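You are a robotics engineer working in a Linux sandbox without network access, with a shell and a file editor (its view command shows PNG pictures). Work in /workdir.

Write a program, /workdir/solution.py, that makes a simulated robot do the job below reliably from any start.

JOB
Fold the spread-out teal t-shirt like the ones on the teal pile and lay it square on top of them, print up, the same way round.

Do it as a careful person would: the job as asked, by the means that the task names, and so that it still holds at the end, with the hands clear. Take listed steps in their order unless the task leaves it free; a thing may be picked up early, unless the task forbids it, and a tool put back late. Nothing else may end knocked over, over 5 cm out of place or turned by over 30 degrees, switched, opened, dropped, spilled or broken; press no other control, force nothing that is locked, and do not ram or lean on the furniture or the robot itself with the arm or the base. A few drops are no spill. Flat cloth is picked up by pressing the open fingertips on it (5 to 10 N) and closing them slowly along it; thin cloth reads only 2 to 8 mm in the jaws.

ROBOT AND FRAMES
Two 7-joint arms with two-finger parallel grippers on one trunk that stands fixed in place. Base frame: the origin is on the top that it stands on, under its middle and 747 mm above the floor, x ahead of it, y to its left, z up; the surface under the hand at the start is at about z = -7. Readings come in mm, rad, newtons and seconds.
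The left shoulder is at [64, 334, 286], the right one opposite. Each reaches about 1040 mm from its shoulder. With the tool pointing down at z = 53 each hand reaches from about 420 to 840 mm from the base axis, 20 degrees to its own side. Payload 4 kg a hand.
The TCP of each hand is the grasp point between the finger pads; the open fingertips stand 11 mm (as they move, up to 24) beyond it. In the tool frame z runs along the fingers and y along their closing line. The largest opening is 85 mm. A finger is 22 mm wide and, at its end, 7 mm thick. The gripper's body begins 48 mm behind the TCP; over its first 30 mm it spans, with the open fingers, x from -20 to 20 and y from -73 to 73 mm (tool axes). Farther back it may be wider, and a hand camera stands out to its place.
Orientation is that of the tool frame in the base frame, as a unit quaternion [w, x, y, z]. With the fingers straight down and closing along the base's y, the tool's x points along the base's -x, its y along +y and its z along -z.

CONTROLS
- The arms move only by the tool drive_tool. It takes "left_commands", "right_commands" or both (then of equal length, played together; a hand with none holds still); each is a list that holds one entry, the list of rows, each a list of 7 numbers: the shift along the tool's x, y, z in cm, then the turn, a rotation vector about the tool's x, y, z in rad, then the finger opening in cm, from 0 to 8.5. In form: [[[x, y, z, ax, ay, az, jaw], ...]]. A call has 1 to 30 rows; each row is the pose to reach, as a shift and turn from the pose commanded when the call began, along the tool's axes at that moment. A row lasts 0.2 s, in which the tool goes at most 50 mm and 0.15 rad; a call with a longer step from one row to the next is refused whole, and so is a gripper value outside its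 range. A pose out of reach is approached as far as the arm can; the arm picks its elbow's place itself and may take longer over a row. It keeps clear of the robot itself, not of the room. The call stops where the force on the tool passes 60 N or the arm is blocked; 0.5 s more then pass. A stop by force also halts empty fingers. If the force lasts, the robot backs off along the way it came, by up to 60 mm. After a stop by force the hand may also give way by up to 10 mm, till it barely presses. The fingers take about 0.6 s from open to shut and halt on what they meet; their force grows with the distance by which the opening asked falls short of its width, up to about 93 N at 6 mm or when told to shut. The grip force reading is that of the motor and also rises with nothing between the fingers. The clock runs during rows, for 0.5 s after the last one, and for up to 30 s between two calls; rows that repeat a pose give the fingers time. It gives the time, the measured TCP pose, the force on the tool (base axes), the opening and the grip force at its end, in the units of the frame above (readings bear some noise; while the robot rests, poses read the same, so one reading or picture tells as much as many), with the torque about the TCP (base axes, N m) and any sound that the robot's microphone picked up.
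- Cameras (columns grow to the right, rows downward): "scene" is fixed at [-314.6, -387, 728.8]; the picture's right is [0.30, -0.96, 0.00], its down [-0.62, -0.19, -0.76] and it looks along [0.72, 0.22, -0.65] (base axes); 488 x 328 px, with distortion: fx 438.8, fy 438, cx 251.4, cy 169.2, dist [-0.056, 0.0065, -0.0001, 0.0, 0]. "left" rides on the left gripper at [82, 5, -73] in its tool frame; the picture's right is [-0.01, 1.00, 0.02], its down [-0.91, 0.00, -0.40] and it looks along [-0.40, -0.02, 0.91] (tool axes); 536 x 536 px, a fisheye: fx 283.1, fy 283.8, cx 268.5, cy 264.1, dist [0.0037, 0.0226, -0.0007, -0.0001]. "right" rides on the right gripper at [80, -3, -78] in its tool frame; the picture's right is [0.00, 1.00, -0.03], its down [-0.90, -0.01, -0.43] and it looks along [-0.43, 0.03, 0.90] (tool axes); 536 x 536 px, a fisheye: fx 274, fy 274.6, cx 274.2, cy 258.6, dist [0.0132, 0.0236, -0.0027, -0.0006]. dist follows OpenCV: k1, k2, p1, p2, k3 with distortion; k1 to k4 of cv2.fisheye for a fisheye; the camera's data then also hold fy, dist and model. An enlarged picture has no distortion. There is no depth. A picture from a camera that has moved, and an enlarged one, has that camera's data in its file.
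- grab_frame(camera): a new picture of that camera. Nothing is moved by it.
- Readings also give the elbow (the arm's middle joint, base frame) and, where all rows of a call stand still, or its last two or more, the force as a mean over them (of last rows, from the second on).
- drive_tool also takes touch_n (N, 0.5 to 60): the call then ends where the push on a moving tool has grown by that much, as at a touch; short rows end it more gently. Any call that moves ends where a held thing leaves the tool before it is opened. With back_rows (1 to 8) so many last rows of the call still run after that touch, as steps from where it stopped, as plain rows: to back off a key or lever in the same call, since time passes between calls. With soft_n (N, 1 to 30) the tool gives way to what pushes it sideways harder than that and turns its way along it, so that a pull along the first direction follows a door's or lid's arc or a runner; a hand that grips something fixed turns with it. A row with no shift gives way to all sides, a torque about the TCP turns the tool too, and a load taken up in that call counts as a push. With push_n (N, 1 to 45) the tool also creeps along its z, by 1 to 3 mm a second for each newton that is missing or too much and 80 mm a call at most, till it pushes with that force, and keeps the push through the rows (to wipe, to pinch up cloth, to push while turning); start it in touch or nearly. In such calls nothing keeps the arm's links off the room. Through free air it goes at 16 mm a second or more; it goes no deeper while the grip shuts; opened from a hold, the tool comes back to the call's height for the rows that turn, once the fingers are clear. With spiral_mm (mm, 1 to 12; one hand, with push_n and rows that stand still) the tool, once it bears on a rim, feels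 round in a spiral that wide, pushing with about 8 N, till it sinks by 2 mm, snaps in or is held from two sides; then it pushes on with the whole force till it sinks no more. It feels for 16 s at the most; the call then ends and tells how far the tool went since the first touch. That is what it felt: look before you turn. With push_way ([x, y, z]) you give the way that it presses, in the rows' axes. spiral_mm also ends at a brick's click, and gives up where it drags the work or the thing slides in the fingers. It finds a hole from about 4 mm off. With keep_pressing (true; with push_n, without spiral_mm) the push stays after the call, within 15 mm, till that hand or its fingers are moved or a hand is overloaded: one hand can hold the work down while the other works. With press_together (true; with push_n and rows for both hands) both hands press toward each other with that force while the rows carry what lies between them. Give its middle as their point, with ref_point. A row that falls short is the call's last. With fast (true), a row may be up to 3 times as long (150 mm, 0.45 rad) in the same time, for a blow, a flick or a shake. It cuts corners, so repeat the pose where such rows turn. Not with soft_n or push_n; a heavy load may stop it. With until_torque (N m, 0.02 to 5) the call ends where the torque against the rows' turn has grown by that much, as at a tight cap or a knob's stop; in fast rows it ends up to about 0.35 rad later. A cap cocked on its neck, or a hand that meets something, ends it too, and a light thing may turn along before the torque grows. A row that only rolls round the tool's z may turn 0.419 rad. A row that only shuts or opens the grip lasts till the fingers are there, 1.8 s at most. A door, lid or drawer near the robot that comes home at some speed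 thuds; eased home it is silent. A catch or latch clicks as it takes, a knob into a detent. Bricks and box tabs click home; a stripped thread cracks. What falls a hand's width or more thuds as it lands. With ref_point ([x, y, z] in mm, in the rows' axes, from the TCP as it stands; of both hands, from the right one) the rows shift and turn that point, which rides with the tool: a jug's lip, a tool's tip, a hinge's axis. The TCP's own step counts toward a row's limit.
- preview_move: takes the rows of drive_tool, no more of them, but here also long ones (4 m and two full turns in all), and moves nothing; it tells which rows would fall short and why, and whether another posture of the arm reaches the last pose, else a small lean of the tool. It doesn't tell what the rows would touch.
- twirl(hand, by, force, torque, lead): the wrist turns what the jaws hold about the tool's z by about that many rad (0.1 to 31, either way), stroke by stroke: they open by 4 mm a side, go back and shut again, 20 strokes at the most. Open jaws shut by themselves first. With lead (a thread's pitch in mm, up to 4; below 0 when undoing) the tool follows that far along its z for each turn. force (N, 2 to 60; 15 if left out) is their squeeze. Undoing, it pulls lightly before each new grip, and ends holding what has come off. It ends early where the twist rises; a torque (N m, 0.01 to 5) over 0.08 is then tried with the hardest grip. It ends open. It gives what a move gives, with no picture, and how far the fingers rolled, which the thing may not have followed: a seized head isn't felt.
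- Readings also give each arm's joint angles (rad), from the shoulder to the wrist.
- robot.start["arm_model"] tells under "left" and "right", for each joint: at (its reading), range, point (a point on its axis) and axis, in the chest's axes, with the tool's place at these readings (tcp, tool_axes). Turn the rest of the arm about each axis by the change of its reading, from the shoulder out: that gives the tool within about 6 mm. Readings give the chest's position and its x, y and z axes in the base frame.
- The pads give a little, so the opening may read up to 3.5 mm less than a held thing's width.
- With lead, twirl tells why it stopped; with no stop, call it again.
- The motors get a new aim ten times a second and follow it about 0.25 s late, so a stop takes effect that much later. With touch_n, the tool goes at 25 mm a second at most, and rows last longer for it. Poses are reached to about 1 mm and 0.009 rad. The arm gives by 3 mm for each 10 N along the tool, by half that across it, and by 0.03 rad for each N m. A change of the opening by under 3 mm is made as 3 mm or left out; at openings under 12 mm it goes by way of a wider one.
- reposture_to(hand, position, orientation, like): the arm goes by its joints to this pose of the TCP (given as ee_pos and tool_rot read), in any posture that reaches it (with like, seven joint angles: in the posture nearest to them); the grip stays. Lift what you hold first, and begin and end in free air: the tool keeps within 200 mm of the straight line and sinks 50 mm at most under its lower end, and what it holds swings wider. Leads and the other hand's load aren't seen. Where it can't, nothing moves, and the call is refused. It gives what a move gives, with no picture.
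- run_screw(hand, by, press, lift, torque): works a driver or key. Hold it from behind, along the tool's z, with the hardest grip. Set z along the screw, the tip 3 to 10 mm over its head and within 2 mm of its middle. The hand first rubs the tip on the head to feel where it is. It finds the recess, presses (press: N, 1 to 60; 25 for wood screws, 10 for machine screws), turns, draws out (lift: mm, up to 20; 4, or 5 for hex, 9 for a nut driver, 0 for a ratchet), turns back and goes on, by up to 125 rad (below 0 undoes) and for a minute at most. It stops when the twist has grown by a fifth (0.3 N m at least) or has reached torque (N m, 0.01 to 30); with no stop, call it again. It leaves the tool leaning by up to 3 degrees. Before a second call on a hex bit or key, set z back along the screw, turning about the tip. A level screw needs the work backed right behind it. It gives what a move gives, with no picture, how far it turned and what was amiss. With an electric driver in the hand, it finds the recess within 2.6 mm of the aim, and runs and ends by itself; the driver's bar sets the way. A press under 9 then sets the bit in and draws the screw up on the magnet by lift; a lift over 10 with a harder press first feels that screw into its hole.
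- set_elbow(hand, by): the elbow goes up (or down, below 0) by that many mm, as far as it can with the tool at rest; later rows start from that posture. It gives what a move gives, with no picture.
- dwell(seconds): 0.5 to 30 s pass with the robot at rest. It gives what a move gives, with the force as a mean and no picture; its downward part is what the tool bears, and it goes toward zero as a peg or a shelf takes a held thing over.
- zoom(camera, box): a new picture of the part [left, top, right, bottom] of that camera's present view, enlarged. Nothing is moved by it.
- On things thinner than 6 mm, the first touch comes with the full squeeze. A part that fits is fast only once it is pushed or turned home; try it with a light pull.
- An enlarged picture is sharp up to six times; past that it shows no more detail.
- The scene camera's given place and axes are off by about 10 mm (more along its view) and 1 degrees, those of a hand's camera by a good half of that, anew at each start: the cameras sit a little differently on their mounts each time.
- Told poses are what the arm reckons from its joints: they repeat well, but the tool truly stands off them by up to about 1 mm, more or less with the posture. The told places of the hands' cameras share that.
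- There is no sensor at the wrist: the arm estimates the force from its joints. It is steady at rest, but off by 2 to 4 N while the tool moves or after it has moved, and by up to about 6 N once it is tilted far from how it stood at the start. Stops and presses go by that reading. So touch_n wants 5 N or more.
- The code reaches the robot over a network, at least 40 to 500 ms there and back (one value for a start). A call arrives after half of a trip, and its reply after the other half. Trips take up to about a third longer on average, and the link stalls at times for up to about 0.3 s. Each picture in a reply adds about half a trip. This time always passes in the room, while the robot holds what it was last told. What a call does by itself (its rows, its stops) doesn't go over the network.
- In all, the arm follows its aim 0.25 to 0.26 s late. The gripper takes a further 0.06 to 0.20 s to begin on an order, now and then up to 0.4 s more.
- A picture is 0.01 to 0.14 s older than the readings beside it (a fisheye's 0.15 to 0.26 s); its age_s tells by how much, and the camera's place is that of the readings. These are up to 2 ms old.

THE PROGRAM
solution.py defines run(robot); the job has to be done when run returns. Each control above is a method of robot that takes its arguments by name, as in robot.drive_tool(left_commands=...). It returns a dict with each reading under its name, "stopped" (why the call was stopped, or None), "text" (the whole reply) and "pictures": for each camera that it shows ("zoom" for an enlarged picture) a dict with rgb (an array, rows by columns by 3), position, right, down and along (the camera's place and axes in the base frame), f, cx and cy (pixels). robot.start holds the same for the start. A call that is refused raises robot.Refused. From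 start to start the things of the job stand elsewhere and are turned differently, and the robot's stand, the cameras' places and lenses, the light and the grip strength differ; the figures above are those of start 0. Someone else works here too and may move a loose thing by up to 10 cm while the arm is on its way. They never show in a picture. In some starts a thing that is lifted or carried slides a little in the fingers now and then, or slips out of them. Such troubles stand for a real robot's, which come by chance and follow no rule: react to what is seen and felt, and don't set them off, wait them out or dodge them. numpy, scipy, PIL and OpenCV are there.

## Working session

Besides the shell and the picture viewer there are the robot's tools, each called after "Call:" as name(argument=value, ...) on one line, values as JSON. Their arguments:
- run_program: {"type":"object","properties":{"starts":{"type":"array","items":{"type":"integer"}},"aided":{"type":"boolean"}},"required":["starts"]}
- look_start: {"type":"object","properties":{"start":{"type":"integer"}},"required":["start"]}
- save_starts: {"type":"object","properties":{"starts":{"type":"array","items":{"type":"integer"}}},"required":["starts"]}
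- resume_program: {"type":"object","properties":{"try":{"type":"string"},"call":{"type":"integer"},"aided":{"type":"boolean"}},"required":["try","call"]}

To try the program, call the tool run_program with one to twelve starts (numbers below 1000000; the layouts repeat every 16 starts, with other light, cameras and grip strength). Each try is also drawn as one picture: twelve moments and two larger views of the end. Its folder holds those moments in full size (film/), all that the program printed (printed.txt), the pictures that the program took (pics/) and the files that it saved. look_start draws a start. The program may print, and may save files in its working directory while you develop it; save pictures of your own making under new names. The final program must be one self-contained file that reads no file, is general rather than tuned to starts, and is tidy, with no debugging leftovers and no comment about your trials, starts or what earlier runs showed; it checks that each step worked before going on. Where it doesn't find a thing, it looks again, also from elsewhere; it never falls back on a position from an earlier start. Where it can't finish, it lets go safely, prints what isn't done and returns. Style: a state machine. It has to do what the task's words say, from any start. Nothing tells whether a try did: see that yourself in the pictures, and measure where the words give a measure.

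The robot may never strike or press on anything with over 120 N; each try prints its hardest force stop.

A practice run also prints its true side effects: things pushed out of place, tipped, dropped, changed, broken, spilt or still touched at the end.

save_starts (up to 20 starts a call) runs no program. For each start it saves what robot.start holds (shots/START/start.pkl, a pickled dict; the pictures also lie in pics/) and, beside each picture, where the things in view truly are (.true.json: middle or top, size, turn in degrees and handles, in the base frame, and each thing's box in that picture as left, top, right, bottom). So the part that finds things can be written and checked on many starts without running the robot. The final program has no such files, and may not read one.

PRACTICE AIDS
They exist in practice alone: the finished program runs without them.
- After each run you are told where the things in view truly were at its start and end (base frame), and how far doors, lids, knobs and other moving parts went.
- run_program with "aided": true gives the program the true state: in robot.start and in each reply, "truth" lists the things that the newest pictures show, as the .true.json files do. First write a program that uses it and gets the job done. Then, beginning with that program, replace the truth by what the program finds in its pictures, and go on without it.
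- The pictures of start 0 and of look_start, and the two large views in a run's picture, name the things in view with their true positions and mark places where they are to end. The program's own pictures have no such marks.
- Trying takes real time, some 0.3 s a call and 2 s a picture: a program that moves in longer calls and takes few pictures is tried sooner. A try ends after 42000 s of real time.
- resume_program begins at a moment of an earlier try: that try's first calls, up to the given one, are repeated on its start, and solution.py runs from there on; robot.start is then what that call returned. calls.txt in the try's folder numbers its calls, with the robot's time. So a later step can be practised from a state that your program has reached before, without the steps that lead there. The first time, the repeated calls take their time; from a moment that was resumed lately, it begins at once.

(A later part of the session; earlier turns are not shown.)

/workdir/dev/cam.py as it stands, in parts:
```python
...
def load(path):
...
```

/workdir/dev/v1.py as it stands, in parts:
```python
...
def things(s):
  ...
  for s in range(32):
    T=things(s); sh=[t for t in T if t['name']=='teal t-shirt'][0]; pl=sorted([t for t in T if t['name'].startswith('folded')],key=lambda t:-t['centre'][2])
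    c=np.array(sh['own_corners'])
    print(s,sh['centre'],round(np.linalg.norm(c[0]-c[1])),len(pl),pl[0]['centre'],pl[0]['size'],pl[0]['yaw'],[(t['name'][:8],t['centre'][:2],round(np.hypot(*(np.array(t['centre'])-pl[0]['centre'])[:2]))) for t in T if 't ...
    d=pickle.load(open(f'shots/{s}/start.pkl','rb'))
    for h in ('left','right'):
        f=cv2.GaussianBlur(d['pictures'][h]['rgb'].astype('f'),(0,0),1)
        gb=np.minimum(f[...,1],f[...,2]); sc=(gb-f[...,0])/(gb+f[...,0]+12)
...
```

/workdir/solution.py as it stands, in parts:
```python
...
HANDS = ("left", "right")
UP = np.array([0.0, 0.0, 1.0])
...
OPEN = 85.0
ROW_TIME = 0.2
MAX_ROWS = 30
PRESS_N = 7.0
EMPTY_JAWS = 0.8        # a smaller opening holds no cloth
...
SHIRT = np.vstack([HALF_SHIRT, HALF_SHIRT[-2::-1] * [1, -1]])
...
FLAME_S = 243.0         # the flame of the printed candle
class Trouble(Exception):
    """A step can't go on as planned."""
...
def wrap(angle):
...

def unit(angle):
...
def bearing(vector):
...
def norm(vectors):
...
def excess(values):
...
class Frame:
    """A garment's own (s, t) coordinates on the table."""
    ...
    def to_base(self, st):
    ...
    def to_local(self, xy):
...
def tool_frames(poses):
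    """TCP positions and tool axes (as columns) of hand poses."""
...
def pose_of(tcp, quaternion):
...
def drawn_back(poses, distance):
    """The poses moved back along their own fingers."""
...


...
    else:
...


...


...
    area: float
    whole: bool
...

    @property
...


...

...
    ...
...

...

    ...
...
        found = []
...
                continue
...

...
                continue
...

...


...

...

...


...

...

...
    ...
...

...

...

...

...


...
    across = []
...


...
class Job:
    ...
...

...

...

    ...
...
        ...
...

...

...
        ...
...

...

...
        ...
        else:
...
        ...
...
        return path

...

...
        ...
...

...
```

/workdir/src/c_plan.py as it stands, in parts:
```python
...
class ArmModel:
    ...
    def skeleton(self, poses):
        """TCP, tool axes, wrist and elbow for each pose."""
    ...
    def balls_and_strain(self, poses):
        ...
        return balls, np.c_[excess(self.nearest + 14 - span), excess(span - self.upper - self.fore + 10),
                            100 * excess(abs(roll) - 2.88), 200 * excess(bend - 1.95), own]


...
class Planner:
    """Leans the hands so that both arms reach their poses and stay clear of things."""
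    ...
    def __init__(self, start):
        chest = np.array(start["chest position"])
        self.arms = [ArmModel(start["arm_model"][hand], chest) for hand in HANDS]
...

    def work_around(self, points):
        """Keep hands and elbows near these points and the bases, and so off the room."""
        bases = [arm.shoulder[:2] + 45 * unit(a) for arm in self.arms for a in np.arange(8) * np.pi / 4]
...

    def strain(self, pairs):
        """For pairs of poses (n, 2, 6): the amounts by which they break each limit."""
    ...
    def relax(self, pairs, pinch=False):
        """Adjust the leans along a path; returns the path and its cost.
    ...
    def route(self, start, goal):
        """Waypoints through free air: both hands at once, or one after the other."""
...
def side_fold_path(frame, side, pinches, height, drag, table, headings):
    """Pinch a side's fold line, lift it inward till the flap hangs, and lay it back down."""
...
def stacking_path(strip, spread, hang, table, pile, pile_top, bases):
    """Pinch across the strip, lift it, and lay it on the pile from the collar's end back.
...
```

```bash
cd /workdir; cat > src/b_vision.py <<'E'

# ---------------------------------------------------------------- seeing

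def camera_frame(picture, error):
    """A camera's place and axes (as rows), corrected by a shift and a turn in its own axes."""
    axes = np.array([picture["right"], picture["down"], picture["along"]], float)
    return picture["position"] + error[:3] @ axes, Rotation.from_rotvec(error[3:]).as_matrix() @ axes


def pixels_of(picture, rays):
    """Columns and rows of rays given in camera axes, and which of them are in the picture."""
    off_axis = norm(rays[..., :2]) + 1e-9
    angle = np.arctan2(off_axis, rays[..., 2])
    if picture["model"] == "fisheye":
        radius, terms = angle, picture["dist"]
    else:
        radius, terms = np.tan(np.minimum(angle, 1.0)), picture["dist"][:2]
    radius = radius * (1 + sum(k * radius ** (2 * n + 2) for n, k in enumerate(terms)))
    columns = picture["cx"] + picture["f"] * radius * rays[..., 0] / off_axis
    rows = picture["cy"] + picture["fy"] * radius * rays[..., 1] / off_axis
    height, width = picture["rgb"].shape[:2]
    seen = (angle < 1.02) & (columns > 1) & (columns < width - 2) & (rows > 1) & (rows < height - 2)
    return columns.astype(np.float32), rows.astype(np.float32), seen


def signed_distance(points, polygon):
    """Distance of points from a closed polygon, signed by the side of the nearest edge."""
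    edges = np.roll(polygon, -1, axis=0) - polygon
    offsets = points[:, None] - polygon
    share = np.clip((offsets * edges).sum(2) / (edges ** 2).sum(1), 0, 1)
    offsets = offsets - share[..., None] * edges
    nearest = norm(offsets).argmin(1)
    offset, edge = offsets[np.arange(len(points)), nearest], edges[nearest]
    return norm(offset) * np.sign(edge[:, 0] * offset[:, 1] - edge[:, 1] * offset[:, 0])


@dataclass
class Patch:
    """A connected piece of teal cloth."""
    outline: np.ndarray
    area: float
    whole: bool
    flame: Frame | None     # at the print's flame, heading for the collar

    @property
    def middle(self):
        return np.array(cv2.minEnclosingCircle(self.outline.astype(np.float32))[0])


class TopView:
    """A picture redrawn as a map of one level plane."""

    def __init__(self, picture, error, middle, height, radius=330.0, step=1.5):
        self.picture, self.height, self.step = picture, height, step
        ticks = np.arange(-radius, radius, step)
        self.xy = np.dstack(np.meshgrid(middle[0] + ticks, middle[1] + ticks))
        self.place, self.axes = camera_frame(picture, error)
        columns, rows, self.seen = pixels_of(picture, self.rays(self.xy))
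        rgb = cv2.GaussianBlur(picture["rgb"].astype(np.float32), (0, 0), 0.8)
        self.rgb = cv2.remap(rgb, columns, rows, cv2.INTER_LINEAR)
        red, green, blue = cv2.split(self.rgb)
        cool = np.minimum(green, blue)
        tealness = (cool - red) / (cool + red + 12)
        self.teal = self.seen & (tealness > 0.12)
        self.warm = self.seen & (tealness < -0.06)
        self.yellow = self.warm & (green > 0.62 * red) & (green > 1.25 * blue)

    def rays(self, xy):
        """Rays, in camera axes, to points of the plane."""
        return (xy - self.place[:2]) @ self.axes[:, :2].T + (self.height - self.place[2]) * self.axes[:, 2]

    def grown(self, mask, by):
        """A mask grown by a distance, or shrunk where that is negative."""
        size = 2 * round(abs(by) / self.step) + 1
        disc = cv2.getStructuringElement(cv2.MORPH_ELLIPSE, (size, size))
        return (cv2.dilate if by > 0 else cv2.erode)(mask.astype(np.uint8), disc) > 0

    def filled(self, outline):
        corners = np.round((outline - self.xy[0, 0]) / self.step).astype(np.int32)
        return cv2.fillPoly(np.zeros(self.teal.shape, np.uint8), [corners], 1) > 0

    def flames(self):
        """The printed candle flames: yellow spots amid teal, each above its warm-coloured candle."""
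        count, labels, stats, _ = cv2.connectedComponentsWithStats(self.yellow.astype(np.uint8))
        found = []
        for label in range(1, count):
            if not 50 < stats[label, cv2.CC_STAT_AREA] * self.step ** 2 < 700:
                continue
            spot = labels == label
            middle = self.xy[spot].mean(0)
            distance = norm(self.xy - middle)
            candle = self.warm & (distance > 18) & (distance < 42)
            ring = self.grown(spot, 8) & ~self.grown(spot, 4)
            if self.teal[ring].mean() > 0.6 and candle.sum() * self.step ** 2 > 250:
                found.append(Frame(middle, bearing(middle - self.xy[candle].mean(0))))
        return found

    def patches(self):
        """The pieces of teal cloth in view, largest first."""
        cloth = self.grown(self.grown(self.teal, -3), 4.5)
        rim = self.grown(np.pad(~self.seen[1:-1, 1:-1], 1, constant_values=True), 3)
        flames, found = self.flames(), []
        for contour in cv2.findContours(cloth.astype(np.uint8), cv2.RETR_EXTERNAL, cv2.CHAIN_APPROX_NONE)[0]:
            area = cv2.contourArea(contour) * self.step ** 2
            if area < 2500:
                continue
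            columns, rows = contour[:, 0].T
            outline = self.xy[rows, columns]
            hull = cv2.convexHull(outline.astype(np.float32))
            own = [f for f in flames if cv2.pointPolygonTest(hull, tuple(f.origin), False) > 0]
            found.append(Patch(outline, area, not rim[rows, columns].any(), own[0] if own else None))
        return sorted(found, key=lambda patch: -patch.area)

    def differs_from(self, outline):
        """Whether cloth shows outside this outline, or bare table inside it."""
        inside = self.filled(outline)
        outer = self.grown(inside, 32) & ~self.grown(inside, 16)
        inner = self.grown(inside, -14) & ~self.grown(inside, -30)
        steep = norm(self.xy - self.place[:2]) < 2.2 * (self.place[2] - self.height)
        bright = self.rgb[..., 0] > 1.5 * np.median(self.rgb[self.teal, 0]) if self.teal.any() else True
        wrong = steep & ((outer & self.teal) | (inner & self.warm & bright))
        return wrong.sum() * self.step ** 2 > 500


def calibrate(sightings, height):
    """The camera's mounting error and the cloth's height, from several views of the flat shirt."""
    rays = [view.rays(patch.outline[::6]) for view, patch in sightings]
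    flame = sightings[0][1].flame
    spread = np.r_[[5.0] * 3, [0.008] * 3, 8.0, 200.0, 200.0, 1.0, 0.2, 0.2]

    def residuals(guess):
        values = guess * spread
        frame = Frame(flame.origin + values[7:9], flame.heading + values[9])
        misses = [4 * guess]
        for (view, _), own in zip(sightings, rays):
            place, axes = camera_frame(view.picture, values[:6])
            ways = own @ axes
            points = place[:2] + ways[:, :2] * (height + values[6] - place[2]) / ways[:, 2:]
            misses.append(signed_distance(frame.to_local(points) / (1 + values[10:]) + [FLAME_S, 0], SHIRT))
        return np.concatenate(misses)

    fit = least_squares(residuals, np.zeros(len(spread)), loss="soft_l1", f_scale=3.0, max_nfev=25)
    values = fit.x * spread
    misfit = max(np.percentile(abs(fit.fun[len(spread):]), 75), abs(fit.x[:7]).max())
    return values[:6], height + values[6], 1 + values[10:], misfit


class Shirt:
    """How the shirt lies: its frame (at the middle of the hem) and how far it reaches to each side."""

    STATIONS = np.arange(20.0, 321.0, 20.0)

    def __init__(self, patch, scale):
        self.patch, self.scale = patch, scale
        self.stations = self.STATIONS * scale[0]
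        self.frame = Frame(patch.flame.to_base([-FLAME_S * scale[0], 0]), patch.flame.heading)
        for _ in range(3):
            self.align()
        along, across = self.frame.to_local(patch.outline).T
        self.collar = along.max()
        self.hem = np.median(along[(abs(across) < 50) & (along < along.min() + 60)])

    def align(self):
        """Fit the frame to the print, the collar, the hem and any side that lies open."""
        along, across = self.frame.to_local(self.patch.outline).T
        use = abs(across) < 52 * self.scale[1]
        for side in (1, -1):
            if self.lies_open(side):
                use |= side * across > 0
        hem = self.patch.outline[use & (along < along.min() + 25) & (abs(across) < 120)][::3]
        rest = self.patch.outline[use & (along > along.min() + 25)][::3]

        def residuals(guess):
            frame = Frame(guess[:2], guess[2])
            level = frame.to_local(hem)[:, 0]
            return np.r_[signed_distance(frame.to_local(rest), SHIRT * self.scale),
                         0.5 * (level - level.sum() / max(len(level), 1)),
                         np.full(15, frame.to_local(self.patch.flame.origin)[1])]

        fit = least_squares(residuals, np.r_[self.frame.origin, self.frame.heading],
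                            x_scale=[1, 1, 0.005], loss="soft_l1", f_scale=3.0, max_nfev=15)
        self.frame = Frame(fit.x[:2], fit.x[2])

    def reach(self, side):
        """The cloth's extent from the centre line at each station."""
        along, across = self.frame.to_local(self.patch.outline).T
        return np.array([(side * across[abs(along - s) < 5]).max(initial=0) for s in self.stations])

    def lies_open(self, side):
        reach = self.reach(side) / self.scale[1]
        return np.median(reach[:8]) > 110 and reach.max() > 185


@dataclass
class Pile:
    frame: Frame            # at its middle, heading for the collar
    size: np.ndarray        # length and width
    outline: np.ndarray     # in its own frame
    flame: np.ndarray       # in its own frame
    top: float


def measure_pile(patch, flame, top):
    """Square a frame to the two sides and the folded edge of a pile's outline."""
    frame = Frame(patch.middle, flame.heading)
    for _ in range(3):
        along, across = frame.to_local(patch.outline).T
        sides = [(abs(along) < 0.6 * along.max()) & (k * across > 0) for k in (1, -1)]
        fold = (abs(across) < 0.6 * across.max()) & (along < 0)
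        slopes = [np.polyfit(along[side], across[side], 1)[0] for side in sides]
        frame.heading += np.mean(slopes + [-np.polyfit(across[fold], along[fold], 1)[0]])
        low, high = np.percentile(frame.to_local(patch.outline), [1, 99], axis=0)
        frame.origin = frame.to_base((low + high) / 2)
    return Pile(frame, high - low, frame.to_local(patch.outline), frame.to_local(flame.origin), top)


def crossing(views, points):
    """The place nearest to the views' lines of sight through points of their planes."""
    across = []
    for view, point in zip(views, points):
        way = np.r_[point, view.height] - view.place
        across.append(np.eye(3) - np.outer(way, way) / (way @ way))
    return np.linalg.solve(sum(across), sum(a @ view.place for a, view in zip(across, views)))

E
cat > src/d_motion.py <<'E'

# ---------------------------------------------------------------- moving

class Arms:
    """Drives both hands together and keeps track of what they were told."""

    def __init__(self, robot):
        self.robot, self.reply = robot, robot.start
        self.planner = Planner(robot.start)
        self.jaws = np.minimum(self.read("gripper_width"), OPEN)
        self.poses = self.measured()

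    def read(self, name):
        return np.array([self.reply[f"{hand}_{name}"] for hand in HANDS], float)

    def measured(self):
        """The measured poses, their headings counted the way the wrists are wound."""
        poses = np.array([pose_of(*told) for told in zip(self.read("ee_pos"), self.read("tool_rot"))])
        for arm, pose, joints in zip(self.planner.arms, poses, self.read("joint angles")):
            wound = arm.azimuth(pose)[0] + arm.sense * (joints[6] + joints[4] * np.cos(joints[5]))
            pose[3] = wound + wrap(pose[3] - wound)
        return poses

    def rows(self, steps, jaws):
        """The arguments of drive_tool for a list of pose pairs."""
        commands = {}
        for k, hand in enumerate(HANDS):
            (origin,), (basis,) = tool_frames(self.poses[k])
            tcp, axes = tool_frames(steps[:, k])
            turns = Rotation.from_matrix(basis.T @ axes).as_rotvec()
            opening = np.full(len(steps), jaws[k] / 10)
            commands[f"{hand}_commands"] = [np.c_[(tcp - origin) @ basis / 10, turns, opening].tolist()]
        return commands

    def spaced(self, waypoints, shift, turn):
        """Even steps from the present poses through the waypoints."""
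        steps = [self.poses]
        for goal in np.array(waypoints, float):
            last = steps[-1]
            goal[:, 3] = last[:, 3] + wrap(goal[:, 3] - last[:, 3])
            travel = norm(tool_frames(goal)[0] - tool_frames(last)[0]).max() / shift
            swing = (abs(goal - last)[:, 3] + norm((goal - last)[:, 4:])).max() / turn
            steps += list(np.linspace(last, goal, int(max(travel, swing)) + 2)[1:])
        return np.array(steps[1:])

    def follow(self, waypoints, speed=230.0, jaws=None):
        """Go through the waypoints; raises Trouble where the arms stop short."""
        jaws = self.jaws if jaws is None else np.broadcast_to(np.array(jaws, float), 2)
        steps = self.spaced(waypoints, speed * ROW_TIME, 0.145)
        for first in range(0, len(steps), MAX_ROWS):
            part = steps[first:first + MAX_ROWS]
            self.reply = self.robot.drive_tool(**self.rows(part, jaws))
            self.poses, self.jaws = part[-1], jaws
            measured = self.measured()
            short = "out of reach" in self.reply["text"]
            if self.reply["stopped"] or short or norm((measured - self.poses)[:, :3]).max() > 8:
                self.poses = measured
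                if self.reply["stopped"] or norm((measured - part[-1])[:, :3]).max() > 12:
                    raise Trouble(self.reply["stopped"] or "a pose was out of reach")

    def can_follow(self, waypoints):
        steps = self.spaced(waypoints, 1000.0, 1.0)
        text = self.robot.preview_move(**self.rows(steps, self.jaws))["text"]
        print("PREVIEW", text[:600])
        return "short by" not in text

    def travel(self, goal, jaws=None):
        """Go to a pair of poses through free air, with the elbows up at the end."""
        goal = np.array(goal)
        for arm, pose in zip(self.planner.arms, goal):
            outward = arm.azimuth(pose)[0]
            pose[3] = outward + wrap(pose[3] - outward)
        for _ in range(2):
            try:
                self.follow(self.planner.route(self.poses, goal), jaws=jaws)
                self.raise_elbows(25)
                return
            except Trouble:
                self.raise_elbows(3)
        for hand, arm, pose in zip(HANDS, self.planner.arms, goal):
            (tcp,), (axes,) = tool_frames(pose)
            turn = np.roll(Rotation.from_matrix(axes).as_quat(), 1)
            try:
                self.reply = self.robot.reposture_to(hand=hand, position=(tcp + 40 * UP).tolist(),
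                                                     orientation=turn.tolist(), like=arm.joints(pose).tolist())
            except self.robot.Refused as refusal:
                raise Trouble(str(refusal)) from refusal
            self.poses = self.measured()
        self.follow([goal], jaws=jaws)

    def raise_elbows(self, allowed_sag):
        for k, (hand, arm) in enumerate(zip(HANDS, self.planner.arms)):
            sag = arm.skeleton(self.poses[k])[3][0, 2] - self.read("elbow")[k, 2]
            if sag > allowed_sag:
                try:
                    self.reply = self.robot.set_elbow(hand=hand, by=float(sag))
                except self.robot.Refused:
                    continue

    def press(self):
        """Let the fingertips creep down until they bear on the cloth; returns whether they do."""
        along = tool_frames(self.poses)[1][:, :, 2]
        idle = -(self.read("wrist_force") * along).sum(1)
        push = float(PRESS_N + np.clip(idle.mean() - 1, -2, 3))
        for _ in range(4):
            self.reply = self.robot.drive_tool(**self.rows(np.array([self.poses] * 7), self.jaws), push_n=push)
            borne = -(self.read("wrist_force") * along).sum(1) - idle
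            self.poses = self.poses.copy()
            self.poses[:, :3] = self.measured()[:, :3] + 0.3 * excess(borne)[:, None] * along
            if (borne + idle).min() > push - 2.2:
                return True
        return False

    def pinch(self):
        """Shut both grips; returns whether both hold cloth."""
        self.follow([self.poses, self.poses], jaws=0.0)
        return self.holding().all()

    def holding(self):
        return (self.jaws == 0) & (self.read("gripper_width") > EMPTY_JAWS)

    def let_go(self, opening=20.0):
        """Open a little and draw the fingers out of the cloth."""
        clear = drawn_back(self.poses, 40)
        self.follow([self.poses, self.poses, clear, clear + np.r_[40 * UP, 0, 0, 0]], speed=160, jaws=opening)

E
cat > src/e_job.py <<'E'

# ---------------------------------------------------------------- the job

class State(Enum):
    SEARCH = auto()
    CALIBRATE = auto()
    MEASURE_PILE = auto()
    INSPECT = auto()
    FOLD_SIDE = auto()
    STACK = auto()
    VERIFY = auto()
    GIVE_UP = auto()
    DONE = auto()


class Job:
    LOOK_HEIGHT = 340.0
    PILE_LOOK_HEIGHT = 250.0

    def __init__(self, robot):
        self.robot, self.arms = robot, Arms(robot)
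        self.planner = self.arms.planner
        self.eye = 1                    # the hand whose camera does the measuring
        self.camera_error = np.zeros(6)
        self.cloth_z = 0.0              # height of flat cloth, as seen
        self.table = None               # height of the fingertips on the table, as felt
        self.scale = np.ones(2)
        self.shirt_at = self.pile_at = self.shirt = self.pile = None
        self.sighting = None
        self.folds = {1: 0, -1: 0}
        self.open_sides = []
        self.problem = ""

    def run(self):
        steps = {State.SEARCH: self.search, State.CALIBRATE: self.calibrate,
                 State.MEASURE_PILE: self.measure_pile, State.INSPECT: self.inspect,
                 State.FOLD_SIDE: self.fold_side, State.STACK: self.stack,
                 State.VERIFY: self.verify}
        state = self.first
        while state is not State.DONE:
            state = steps[state]()

    first = State.SEARCH

    # Looking

    def snap(self, middle, height, radius=330.0):
        camera = HANDS[self.eye]
        picture = self.robot.grab_frame(camera=camera)["pictures"][camera]
        return TopView(picture, self.camera_error, middle, height, radius)

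    def look(self, spot, height, heading=None, offset=(0, 0)):
        """Hold the eye over a spot, with the other hand drawn back, and take a picture."""
        eye, other = self.planner.arms[self.eye], self.planner.arms[1 - self.eye]
        now = self.arms.poses

        def within_roll(arm, place, wish):
            outward = bearing(place - arm.shoulder[:2])
            return outward + np.clip(wish - outward, -2.3, 2.3)

        heading = within_roll(eye, spot + offset, now[self.eye, 3] if heading is None else heading)
        pairs = np.zeros((7, 2, 6))
        pairs[:, self.eye, :4] = np.r_[spot + offset - 40 * unit(heading), self.cloth_z + height, heading]
        for pair, azimuth in zip(pairs, np.linspace(-1.5, 1.5, 7)):
            place = other.shoulder[:2] + 190 * unit(azimuth)
            pair[1 - self.eye, :4] = np.r_[place, self.LOOK_HEIGHT, within_roll(other, place, now[1 - self.eye, 3])]
        costs = self.planner.strain(pairs).sum(1) + 0.01 * norm((pairs - now)[:, 1 - self.eye, :2])
        self.arms.travel(self.planner.relax([pairs[costs.argmin()]])[0][0])
        self.arms.reply = self.robot.dwell(seconds=0.5)
        return self.snap(spot, self.cloth_z)

    def fence_in(self):
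        corners = self.pile.frame.to_base(np.array(list(product((-1, 1), repeat=2))) * (self.pile.size / 2 + 40))
        self.planner.work_around(np.vstack([self.sighting[1].outline, corners]))

    # States

    def search(self):
        """Find the spread shirt and the pile, going by the teal in the first pictures."""
        pictures = self.robot.start["pictures"]
        hints = {camera: TopView(picture, np.zeros(6), (300, 0), 0.0, 800.0, 4.0).patches()
                 for camera, picture in pictures.items()}
        near = sorted(hints["left"] + hints["right"], key=lambda patch: -patch.area)
        near = [patch for patch in near if patch.area > 4000 and patch.middle[0] < 520]
        self.planner.work_around(np.vstack([self.arms.poses[:, :2] * 0.8] + [patch.outline for patch in near]))
        spots = [patch.middle for patch in near[:1]]
        spots += [patch.middle for patch in near[1:] + hints["scene"] if patch.middle[0] < 520]
        spots += [np.array([260.0, y]) for y in (-100, -500, 200)]
        visited = []
        while spots and (self.shirt_at is None or self.pile_at is None):
            spot = spots.pop(0)
            known = [place for place in (self.shirt_at, self.pile_at) if place is not None]
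            if any(norm(spot - p) < 25 for p in visited) or any(norm(spot - p) < 230 for p in known):
                continue
            visited.append(spot)
            view = self.look(spot, self.LOOK_HEIGHT)
            for patch in view.patches():
                if patch.flame is None or patch.area < 12000:
                    continue
                if patch.area < 45000:
                    self.pile_at = patch.middle if patch.whole else self.pile_at
                elif patch.whole and norm(patch.middle - spot) < 70:
                    self.shirt_at, self.sighting = patch.middle, (view, patch)
                spots.insert(0, patch.middle)
        if self.shirt_at is None or self.pile_at is None:
            raise Trouble("the spread shirt or the pile was not found")
        return State.CALIBRATE

    def calibrate(self):
        """Learn how the eye's camera sits, from views of the flat shirt from opposite sides."""
        outward = bearing(self.shirt_at - self.planner.arms[self.eye].shoulder[:2])
        turn = 1.3 * np.sign(self.arms.poses[self.eye, 3] - outward)
        sightings = []
        for heading, shift, height in ((turn, 80, 0), (turn, -80, 0), (-turn, 0, -30)):
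            view = self.look(self.shirt_at, self.LOOK_HEIGHT + height, outward + heading, (shift - 50) * unit(outward))
            sightings += [(view, patch) for patch in view.patches()[:1] if patch.flame]
        error, height, scale, misfit = calibrate(sightings, self.cloth_z)
        print("CAL", error, height, scale, misfit)
        self.camera_error, self.cloth_z, self.scale = error, height, scale
        return State.MEASURE_PILE

    def measure_pile(self):
        """Find the pile's height from two views of its print, and its outline from straight above."""
        aside = 130 * unit(bearing(self.shirt_at - self.pile_at))
        views = [self.look(self.pile_at, self.PILE_LOOK_HEIGHT, offset=offset) for offset in (aside, (0, 0))]
        flames = [[f for f in view.flames() if norm(f.origin - self.pile_at) < 150] for view in views]
        if not all(flames):
            raise Trouble("the pile's print was not seen")
        flame = crossing(views, [found[0].origin for found in flames])
        view = TopView(views[1].picture, self.camera_error, self.pile_at, flame[2] - 10, 250.0)
        patch = min(view.patches(), key=lambda patch: norm(patch.middle - flame[:2]))
        self.pile = measure_pile(patch, Frame(flame[:2], flames[1][0].heading), flame[2])
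        self.pile_at = self.pile.frame.origin
        print("PILE", self.pile.frame.origin, np.degrees(self.pile.frame.heading), self.pile.size, self.pile.flame, self.pile.top)
        self.fence_in()
        return State.INSPECT

    def inspect(self):
        """Look at the shirt and decide what it needs next."""
        view = self.look(self.shirt_at, self.LOOK_HEIGHT)
        if any(self.folds.values()):
            view = TopView(view.picture, self.camera_error, self.shirt_at, self.cloth_z + 4)
        patch = view.patches()[0]
        self.shirt, self.shirt_at = Shirt(patch, self.scale), patch.middle
        print("SHIRT", self.shirt.frame.origin, np.degrees(self.shirt.frame.heading), self.shirt.hem, self.shirt.collar, self.shirt.frame.to_local(patch.flame.origin))
        for side in (1, -1):
            print("   ", side, self.shirt.reach(side).round())
        self.open_sides = [side for side in (1, -1) if not self.folds[side]]
        return State.FOLD_SIDE if self.open_sides else State.STACK

    def take_hold(self, paths, opening):
        """Pinch the cloth at the start of the best path that the arms can follow; returns that path."""
        for path, cost in sorted(paths, key=lambda plan: plan[1])[:3]:
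            print("PLAN", round(cost, 1), path[0].round(2).tolist())
            self.arms.travel(drawn_back(path[0], 75), jaws=opening)
            if self.arms.can_follow(path):
                break
        else:
            raise Trouble("the arms can't reach this fold")
        self.arms.follow([drawn_back(path[0], 22 if self.table is None else 13)], speed=170)
        if not self.arms.press():
            raise Trouble("the fingers did not find the table")
        if self.table is None:
            self.table = (self.arms.measured()[:, 2] - 10 * np.sin(norm(self.arms.poses[:, 4:]))).mean() - 2
            print("TABLE", self.table)
        view = self.snap(self.arms.poses[self.eye, :2], self.cloth_z + 3, 250.0)
        print("MOVED", view.differs_from(self.shirt.patch.outline))
        if not self.arms.pinch():
            raise Trouble("the cloth was not caught")
        return path

    def fold_side(self):
        """Fold one side, sleeve and all, under the body."""
        frame, first = self.shirt.frame, len(self.open_sides) == 2
        table = self.cloth_z - 2 if self.table is None else self.table
        hem, shoulder, height, drag = FOLD[0] if first else FOLD[1]
        paths, sides = [], {}
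        for side, order, *turns in product(self.open_sides, (1, -1), (0, np.pi), (0, np.pi)):
            pinches = [(self.shirt.hem + 25, side * hem), (self.shirt.collar - 48, side * shoulder)][::order]
            path = side_fold_path(frame, side, pinches, height, drag, table, frame.heading + np.array(turns))
            paths.append(self.planner.relax(path, pinch=True))
            sides[id(paths[-1][0])] = side
        path = self.take_hold(paths, 26.0)
        self.folds[sides[id(path)]] += 1
        self.arms.follow(path[1:3], speed=140)
        self.arms.follow(path[3:], speed=120)
        self.arms.let_go()
        return State.INSPECT

    def stack(self):
        """Lift the strip by its middle, so that it hangs in half, and lay it on the pile."""
        shirt, pile = self.shirt, self.pile
        left, right = shirt.reach(1), shirt.reach(-1)
        slope, offset = np.polyfit(shirt.stations, (left - right) / 2, 1)
        middle = (shirt.hem + shirt.collar) / 2 - 4
        strip = Frame(shirt.frame.to_base([middle, offset + slope * middle]), shirt.frame.heading + slope)
        spread = max(np.interp(middle, shirt.stations, left + right) / 2 - 21, 48)
        length = shirt.collar - middle
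        target = Frame(pile.frame.to_base([22 - length / 2, 0]), pile.frame.heading)
        bases = [arm.shoulder for arm in self.planner.arms]
        paths = []
        for turns in product((0, np.pi), repeat=2):
            path = np.array(stacking_path(strip, spread, length - 18, self.table, target, pile.top, bases))
            path[:, :, 3] += turns
            paths.append(self.planner.relax(path, pinch=True))
        path = self.take_hold(paths, 36.0)
        self.arms.follow(path[1:3], speed=120)
        self.arms.follow(path[3:7], speed=150)
        view = self.snap(self.pile_at, pile.top, 250.0)
        print("PILEFLAME", [(pile.frame.to_local(f.origin) - pile.flame, wrap(f.heading - pile.frame.heading)) for f in view.flames()])
        self.arms.follow(path[7:], speed=100)
        self.arms.let_go(25.0)
        return State.VERIFY

    def verify(self):
        self.look(self.pile_at, self.PILE_LOOK_HEIGHT)
        return State.DONE


FOLD = [(60, 64, 150, 45), (64, 70, 142, 15)]


def run(robot):
    Job(robot).run()
E
python3 - <<'E'
s=open('/workdir/src/c_plan.py').read()
s=s.replace("abs(roll) - 2.65","abs(roll) - 2.88")
s=s.replace("""        self.fence = ConvexHull(np.vstack([points, bases])).equations""","""        self.fence = ConvexHull(np.vstack([points, bases, np.array(bases) - [200, 0]])).equations""")
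open('/workdir/src/c_plan.py','w').write(s)
E
cat > dev/hooks.py <<'E'

# ======== development hooks ========
import time, pickle, sys
np.set_printoptions(precision=3,suppress=True,linewidth=200)
class Spy:
    def __init__(s,r): s.r=r; s.start=r.start; s.Refused=r.Refused; s.n=0; s.t0=time.time()
    def __getattr__(s,name):
        def call(**kw):
            s.n+=1
            try: l=getattr(s.r,name)(**kw)
            except s.r.Refused as e: print('#',s.n,name,'REFUSED',e); raise
            f=sys._getframe(1); who=f.f_code.co_name+'<'+f.f_back.f_code.co_name
            if name in('drive_tool','set_elbow','reposture_to'):
                print(f"#{s.n} {who} t{l['clock']} r{time.time()-s.t0:.0f}",' | '.join(f"{np.round(l[h+'_ee_pos']).astype(int).tolist()} Fz{l[h+'_wrist_force'][2]} w{l[h+'_gripper_width']} g{l[h+'_grip_force']} q{np.round(l[h+'_joint angles'],1).tolist()}".replace(', ',',') for h in HANDS))
                for line in l['text'].split('\n'):
                    if not line.startswith(('left_','right_','clock','chest','left joints','right joints')): print('   !!',line)
            if name=='grab_frame' and l.get('truth'):
                for t in l['truth']:
                    if t['name']=='teal t-shirt': print('   TRUTH',t['own_corners'],t['neck'],t['top_z'])
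            return l
        return call
_n=[0]
_init=TopView.__init__
def _tv(self,*a,**k):
    _init(self,*a,**k); _n[0]+=1
    if self.step<2:
        im=np.clip(self.rgb,0,255).astype('u1')
        for f in self.flames():
            p=(f.origin-self.xy[0,0])/self.step; cv2.circle(im,tuple(p.astype(int)),1,(255,0,255),-1)
        cv2.imwrite(f'tv{_n[0]:02d}_{sys._getframe(2).f_code.co_name}.png',im.transpose(1,0,2)[::-1,::-1,::-1])
TopView.__init__=_tv
_verify=Job.verify
def _v(self):
    try: return _verify(self)
    finally:
        pic=self.robot.grab_frame(camera=HANDS[self.eye])['pictures'][HANDS[self.eye]]; P=self.pile
        S,T=np.meshgrid(np.arange(130,-130,-.5),np.arange(130,-130,-.5),indexing='ij')
        v=TopView.__new__(TopView); v.place,v.axes=camera_frame(pic,self.camera_error); v.height=P.top+12
        c,r,_=pixels_of(pic,v.rays(P.frame.to_base(np.dstack([S,T]))))
        im=cv2.remap(pic['rgb'],c,r,cv2.INTER_CUBIC)
        cv2.rectangle(im,(260-163,260-178),(260+163,260+178),(255,0,255),1); cv2.imwrite('end.png',im[...,::-1])
Job.verify=_v
def _dump(name):
    f=getattr(Job,name)
    def g(self):
        d={k:v for k,v in self.__dict__.items() if k in('eye','camera_error','cloth_z','table','scale','shirt_at','pile_at','folds')}
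        if self.pile: d['pile']=(self.pile.frame.origin,self.pile.frame.heading,self.pile.size,self.pile.outline[::4],self.pile.flame,self.pile.top); d['fence']=self.planner.fence
        print('==',name,'after call',self.robot.n); pickle.dump(d,open(f'state_{self.robot.n}.pkl','wb'))
        return f(self)
    setattr(Job,name,g)
for n_ in ('inspect','fold_side','stack','verify'): _dump(n_)
def run(robot):
    Job(Spy(robot)).run()
E
cat > dev/mk.sh <<'E'
cd /workdir; cat src/[a-e]_*.py dev/hooks.py "$@" > solution.py; python3 -c "import solution"
E
sh dev/mk.sh
cat > dev/v3.py <<'E'
import sys;sys.path.insert(0,'dev')
from v1 import things
import pickle,time,glob
exec(''.join(open(f).read() for f in sorted(glob.glob('src/[a-e]_*.py'))))
np.set_printoptions(precision=1,suppress=True,linewidth=220)
for s in range(32):
    d=pickle.load(open(f'shots/{s}/start.pkl','rb'))
    T=things(s); sh=[t for t in T if t['name']=='teal t-shirt'][0]; pl=sorted([t for t in T if t['name'].startswith('folded')],key=lambda t:-t['centre'][2])[0]
    c=np.array(sh['own_corners'])[:,:2]; O=(c[0]+c[1])/2; a=bearing(np.array(sh['neck'][:2])-O); F=Frame(O-9*unit(a),a)
    PF=Frame(np.array(pl['centre'][:2]),np.radians(pl['yaw']+90))
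    t0=time.time()
    v=TopView(d['pictures']['left'],np.zeros(6),sh['centre'],sh['centre'][2]); w=TopView(d['pictures']['right'],np.zeros(6),pl['centre'],pl['centre'][2]+10,200)
    print(s,[(F.to_local(f.origin),round(np.degrees(f.heading-a))) for f in v.flames()],[(PF.to_local(f.origin),round(np.degrees(f.heading-PF.heading))) for f in w.flames()],end=' ')
    for p in w.patches():
        if p.whole and p.flame: P=measure_pile(p,p.flame,0); print(PF.to_local(P.frame.origin),round(np.degrees(P.frame.heading-PF.heading),1),P.size,end='')
    print(round(time.time()-t0,2))
E
python3 dev/v3.py | sed 's/array//g'
```

```text
0 [(([244.1,   2.4]), 0)] [] 0.09
1 [(([240.7,  10.3]), 0)] [(([-31.1,  -1.7]), 0)] [-5.9 -9.1] -7.4 [169.6 162.6]0.04
2 [(([192.9,   1.2]), 177), (([238.2,   1.9]), 1)] [] 0.04
3 [(([207. ,  -0.9]), -178), (([251.4,  -0.3]), 1)] [] 0.03
4 [(([242.6,   2.5]), 0)] [] 0.03
5 [] [(([-65.6,   2.1]), -8), (([-22. ,   3.3]), 2)] [-0.7 -1.7] 0.4 [175.  156.2]0.08
6 [(([231.7,  -4.8]), 1)] [] 0.03
7 [(([249.8,  -9. ]), 0)] [(([-28. ,   5.5]), 1)] 0.04
8 [(([239.2,  -1.8]), 1)] [(([-16.4,   3.3]), 2)] [10.5 -2.3] -4.0 [160.9 152.3]0.12
9 [(([209. ,   3.3]), -180), (([254.3,   3.3]), 0)] [(([-35.5,   3.3]), 1)] 0.05
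10 [(([248.1,  -8.2]), 1)] [] 0.05
11 [(([246.7,  -4.2]), 1)] [] 0.03
12 [(([235.3,   4.3]), 1)] [(([-79. ,   7.4]), -20), (([-34.7,   8.3]), 0)] [-16.    1.2] -3.0 [173.9 161.4]0.03
13 [(([250.9,  -9. ]), 0)] [] 0.03
14 [(([248.3,   1.7]), 0)] [(([-67.4,   7.1]), -16), (([-22.8,   8. ]), 1)] [0.1 0.4] -7.3 [173.3 164.8]0.05
15 [(([235.8,  -1.7]), 0)] [(([-16.1,   4.7]), 2)] [11.9 -0.7] -4.7 [163.8 154.7]0.03
16 [(([251.5,   6.8]), 1)] [(([-35. ,   0.9]), 2)] [-6.3 -5.7] -5.4 [173.9 165.6]0.07
17 [(([243.8,   9.4]), 0)] [(([-73.3,   0.5]), -9), (([-30.8,   1.4]), 1)] [-11.   -3.9] -0.8 [164.7 149.6]0.05
18 [(([239.3,  -2.7]), 0)] [] 0.03
19 [(([242.6,  -0.9]), 1)] [(([-9.1, 11.6]), 2)] [18.1  8.2] -2.5 [157.1 147.6]0.04
20 [(([245.9,  -3.7]), 0)] [] 0.04
21 [(([247.7,  -2.6]), 0)] [(([-33.5,   7.7]), 1)] [-15.9  -1.7] -2.4 [176.8 164. ]0.03
22 [(([199.1,   0.3]), -179), (([243. ,   0.7]), 1)] [(([-30.3,   8.1]), 1)] [-1.9  1.4] -3.5 [169.5 160.8]0.04
23 [(([245.4,  -3.7]), 1)] [(([-35.7,   2.6]), 1)] 0.09
24 [(([249.2,   3.2]), 0)] [(([-20.5,   7.8]), 1)] [6.3 3.3] -4.0 [165.4 155.3]0.04
25 [(([206.2,   4.3]), -173), (([250.4,   5.3]), 1)] [(([-33.5,  11. ]), 2)] [-7.1  6.8] -3.6 [165.2 154.9]0.04
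26 [] [] 0.03
27 [(([240.4,  -4.7]), 0)] [] 0.03
28 [(([250.4,   0.2]), 0)] [(([-34.5,  12. ]), 1)] [-14.6   3.6] -1.4 [182.5 167.3]0.04
29 [(([239.2,   5.5]), 0)] [] 0.05
30 [(([253.6, -13. ]), 0)] [(([-22.2,   3.2]), 1)] [ 2.4 -1.2] -4.7 [163.8 153.2]0.04
31 [(([211.2,  -5.2]), 178), (([255. ,  -5.4]), 0)] [(([-22.5,   1.5]), 2)] 0.04
```

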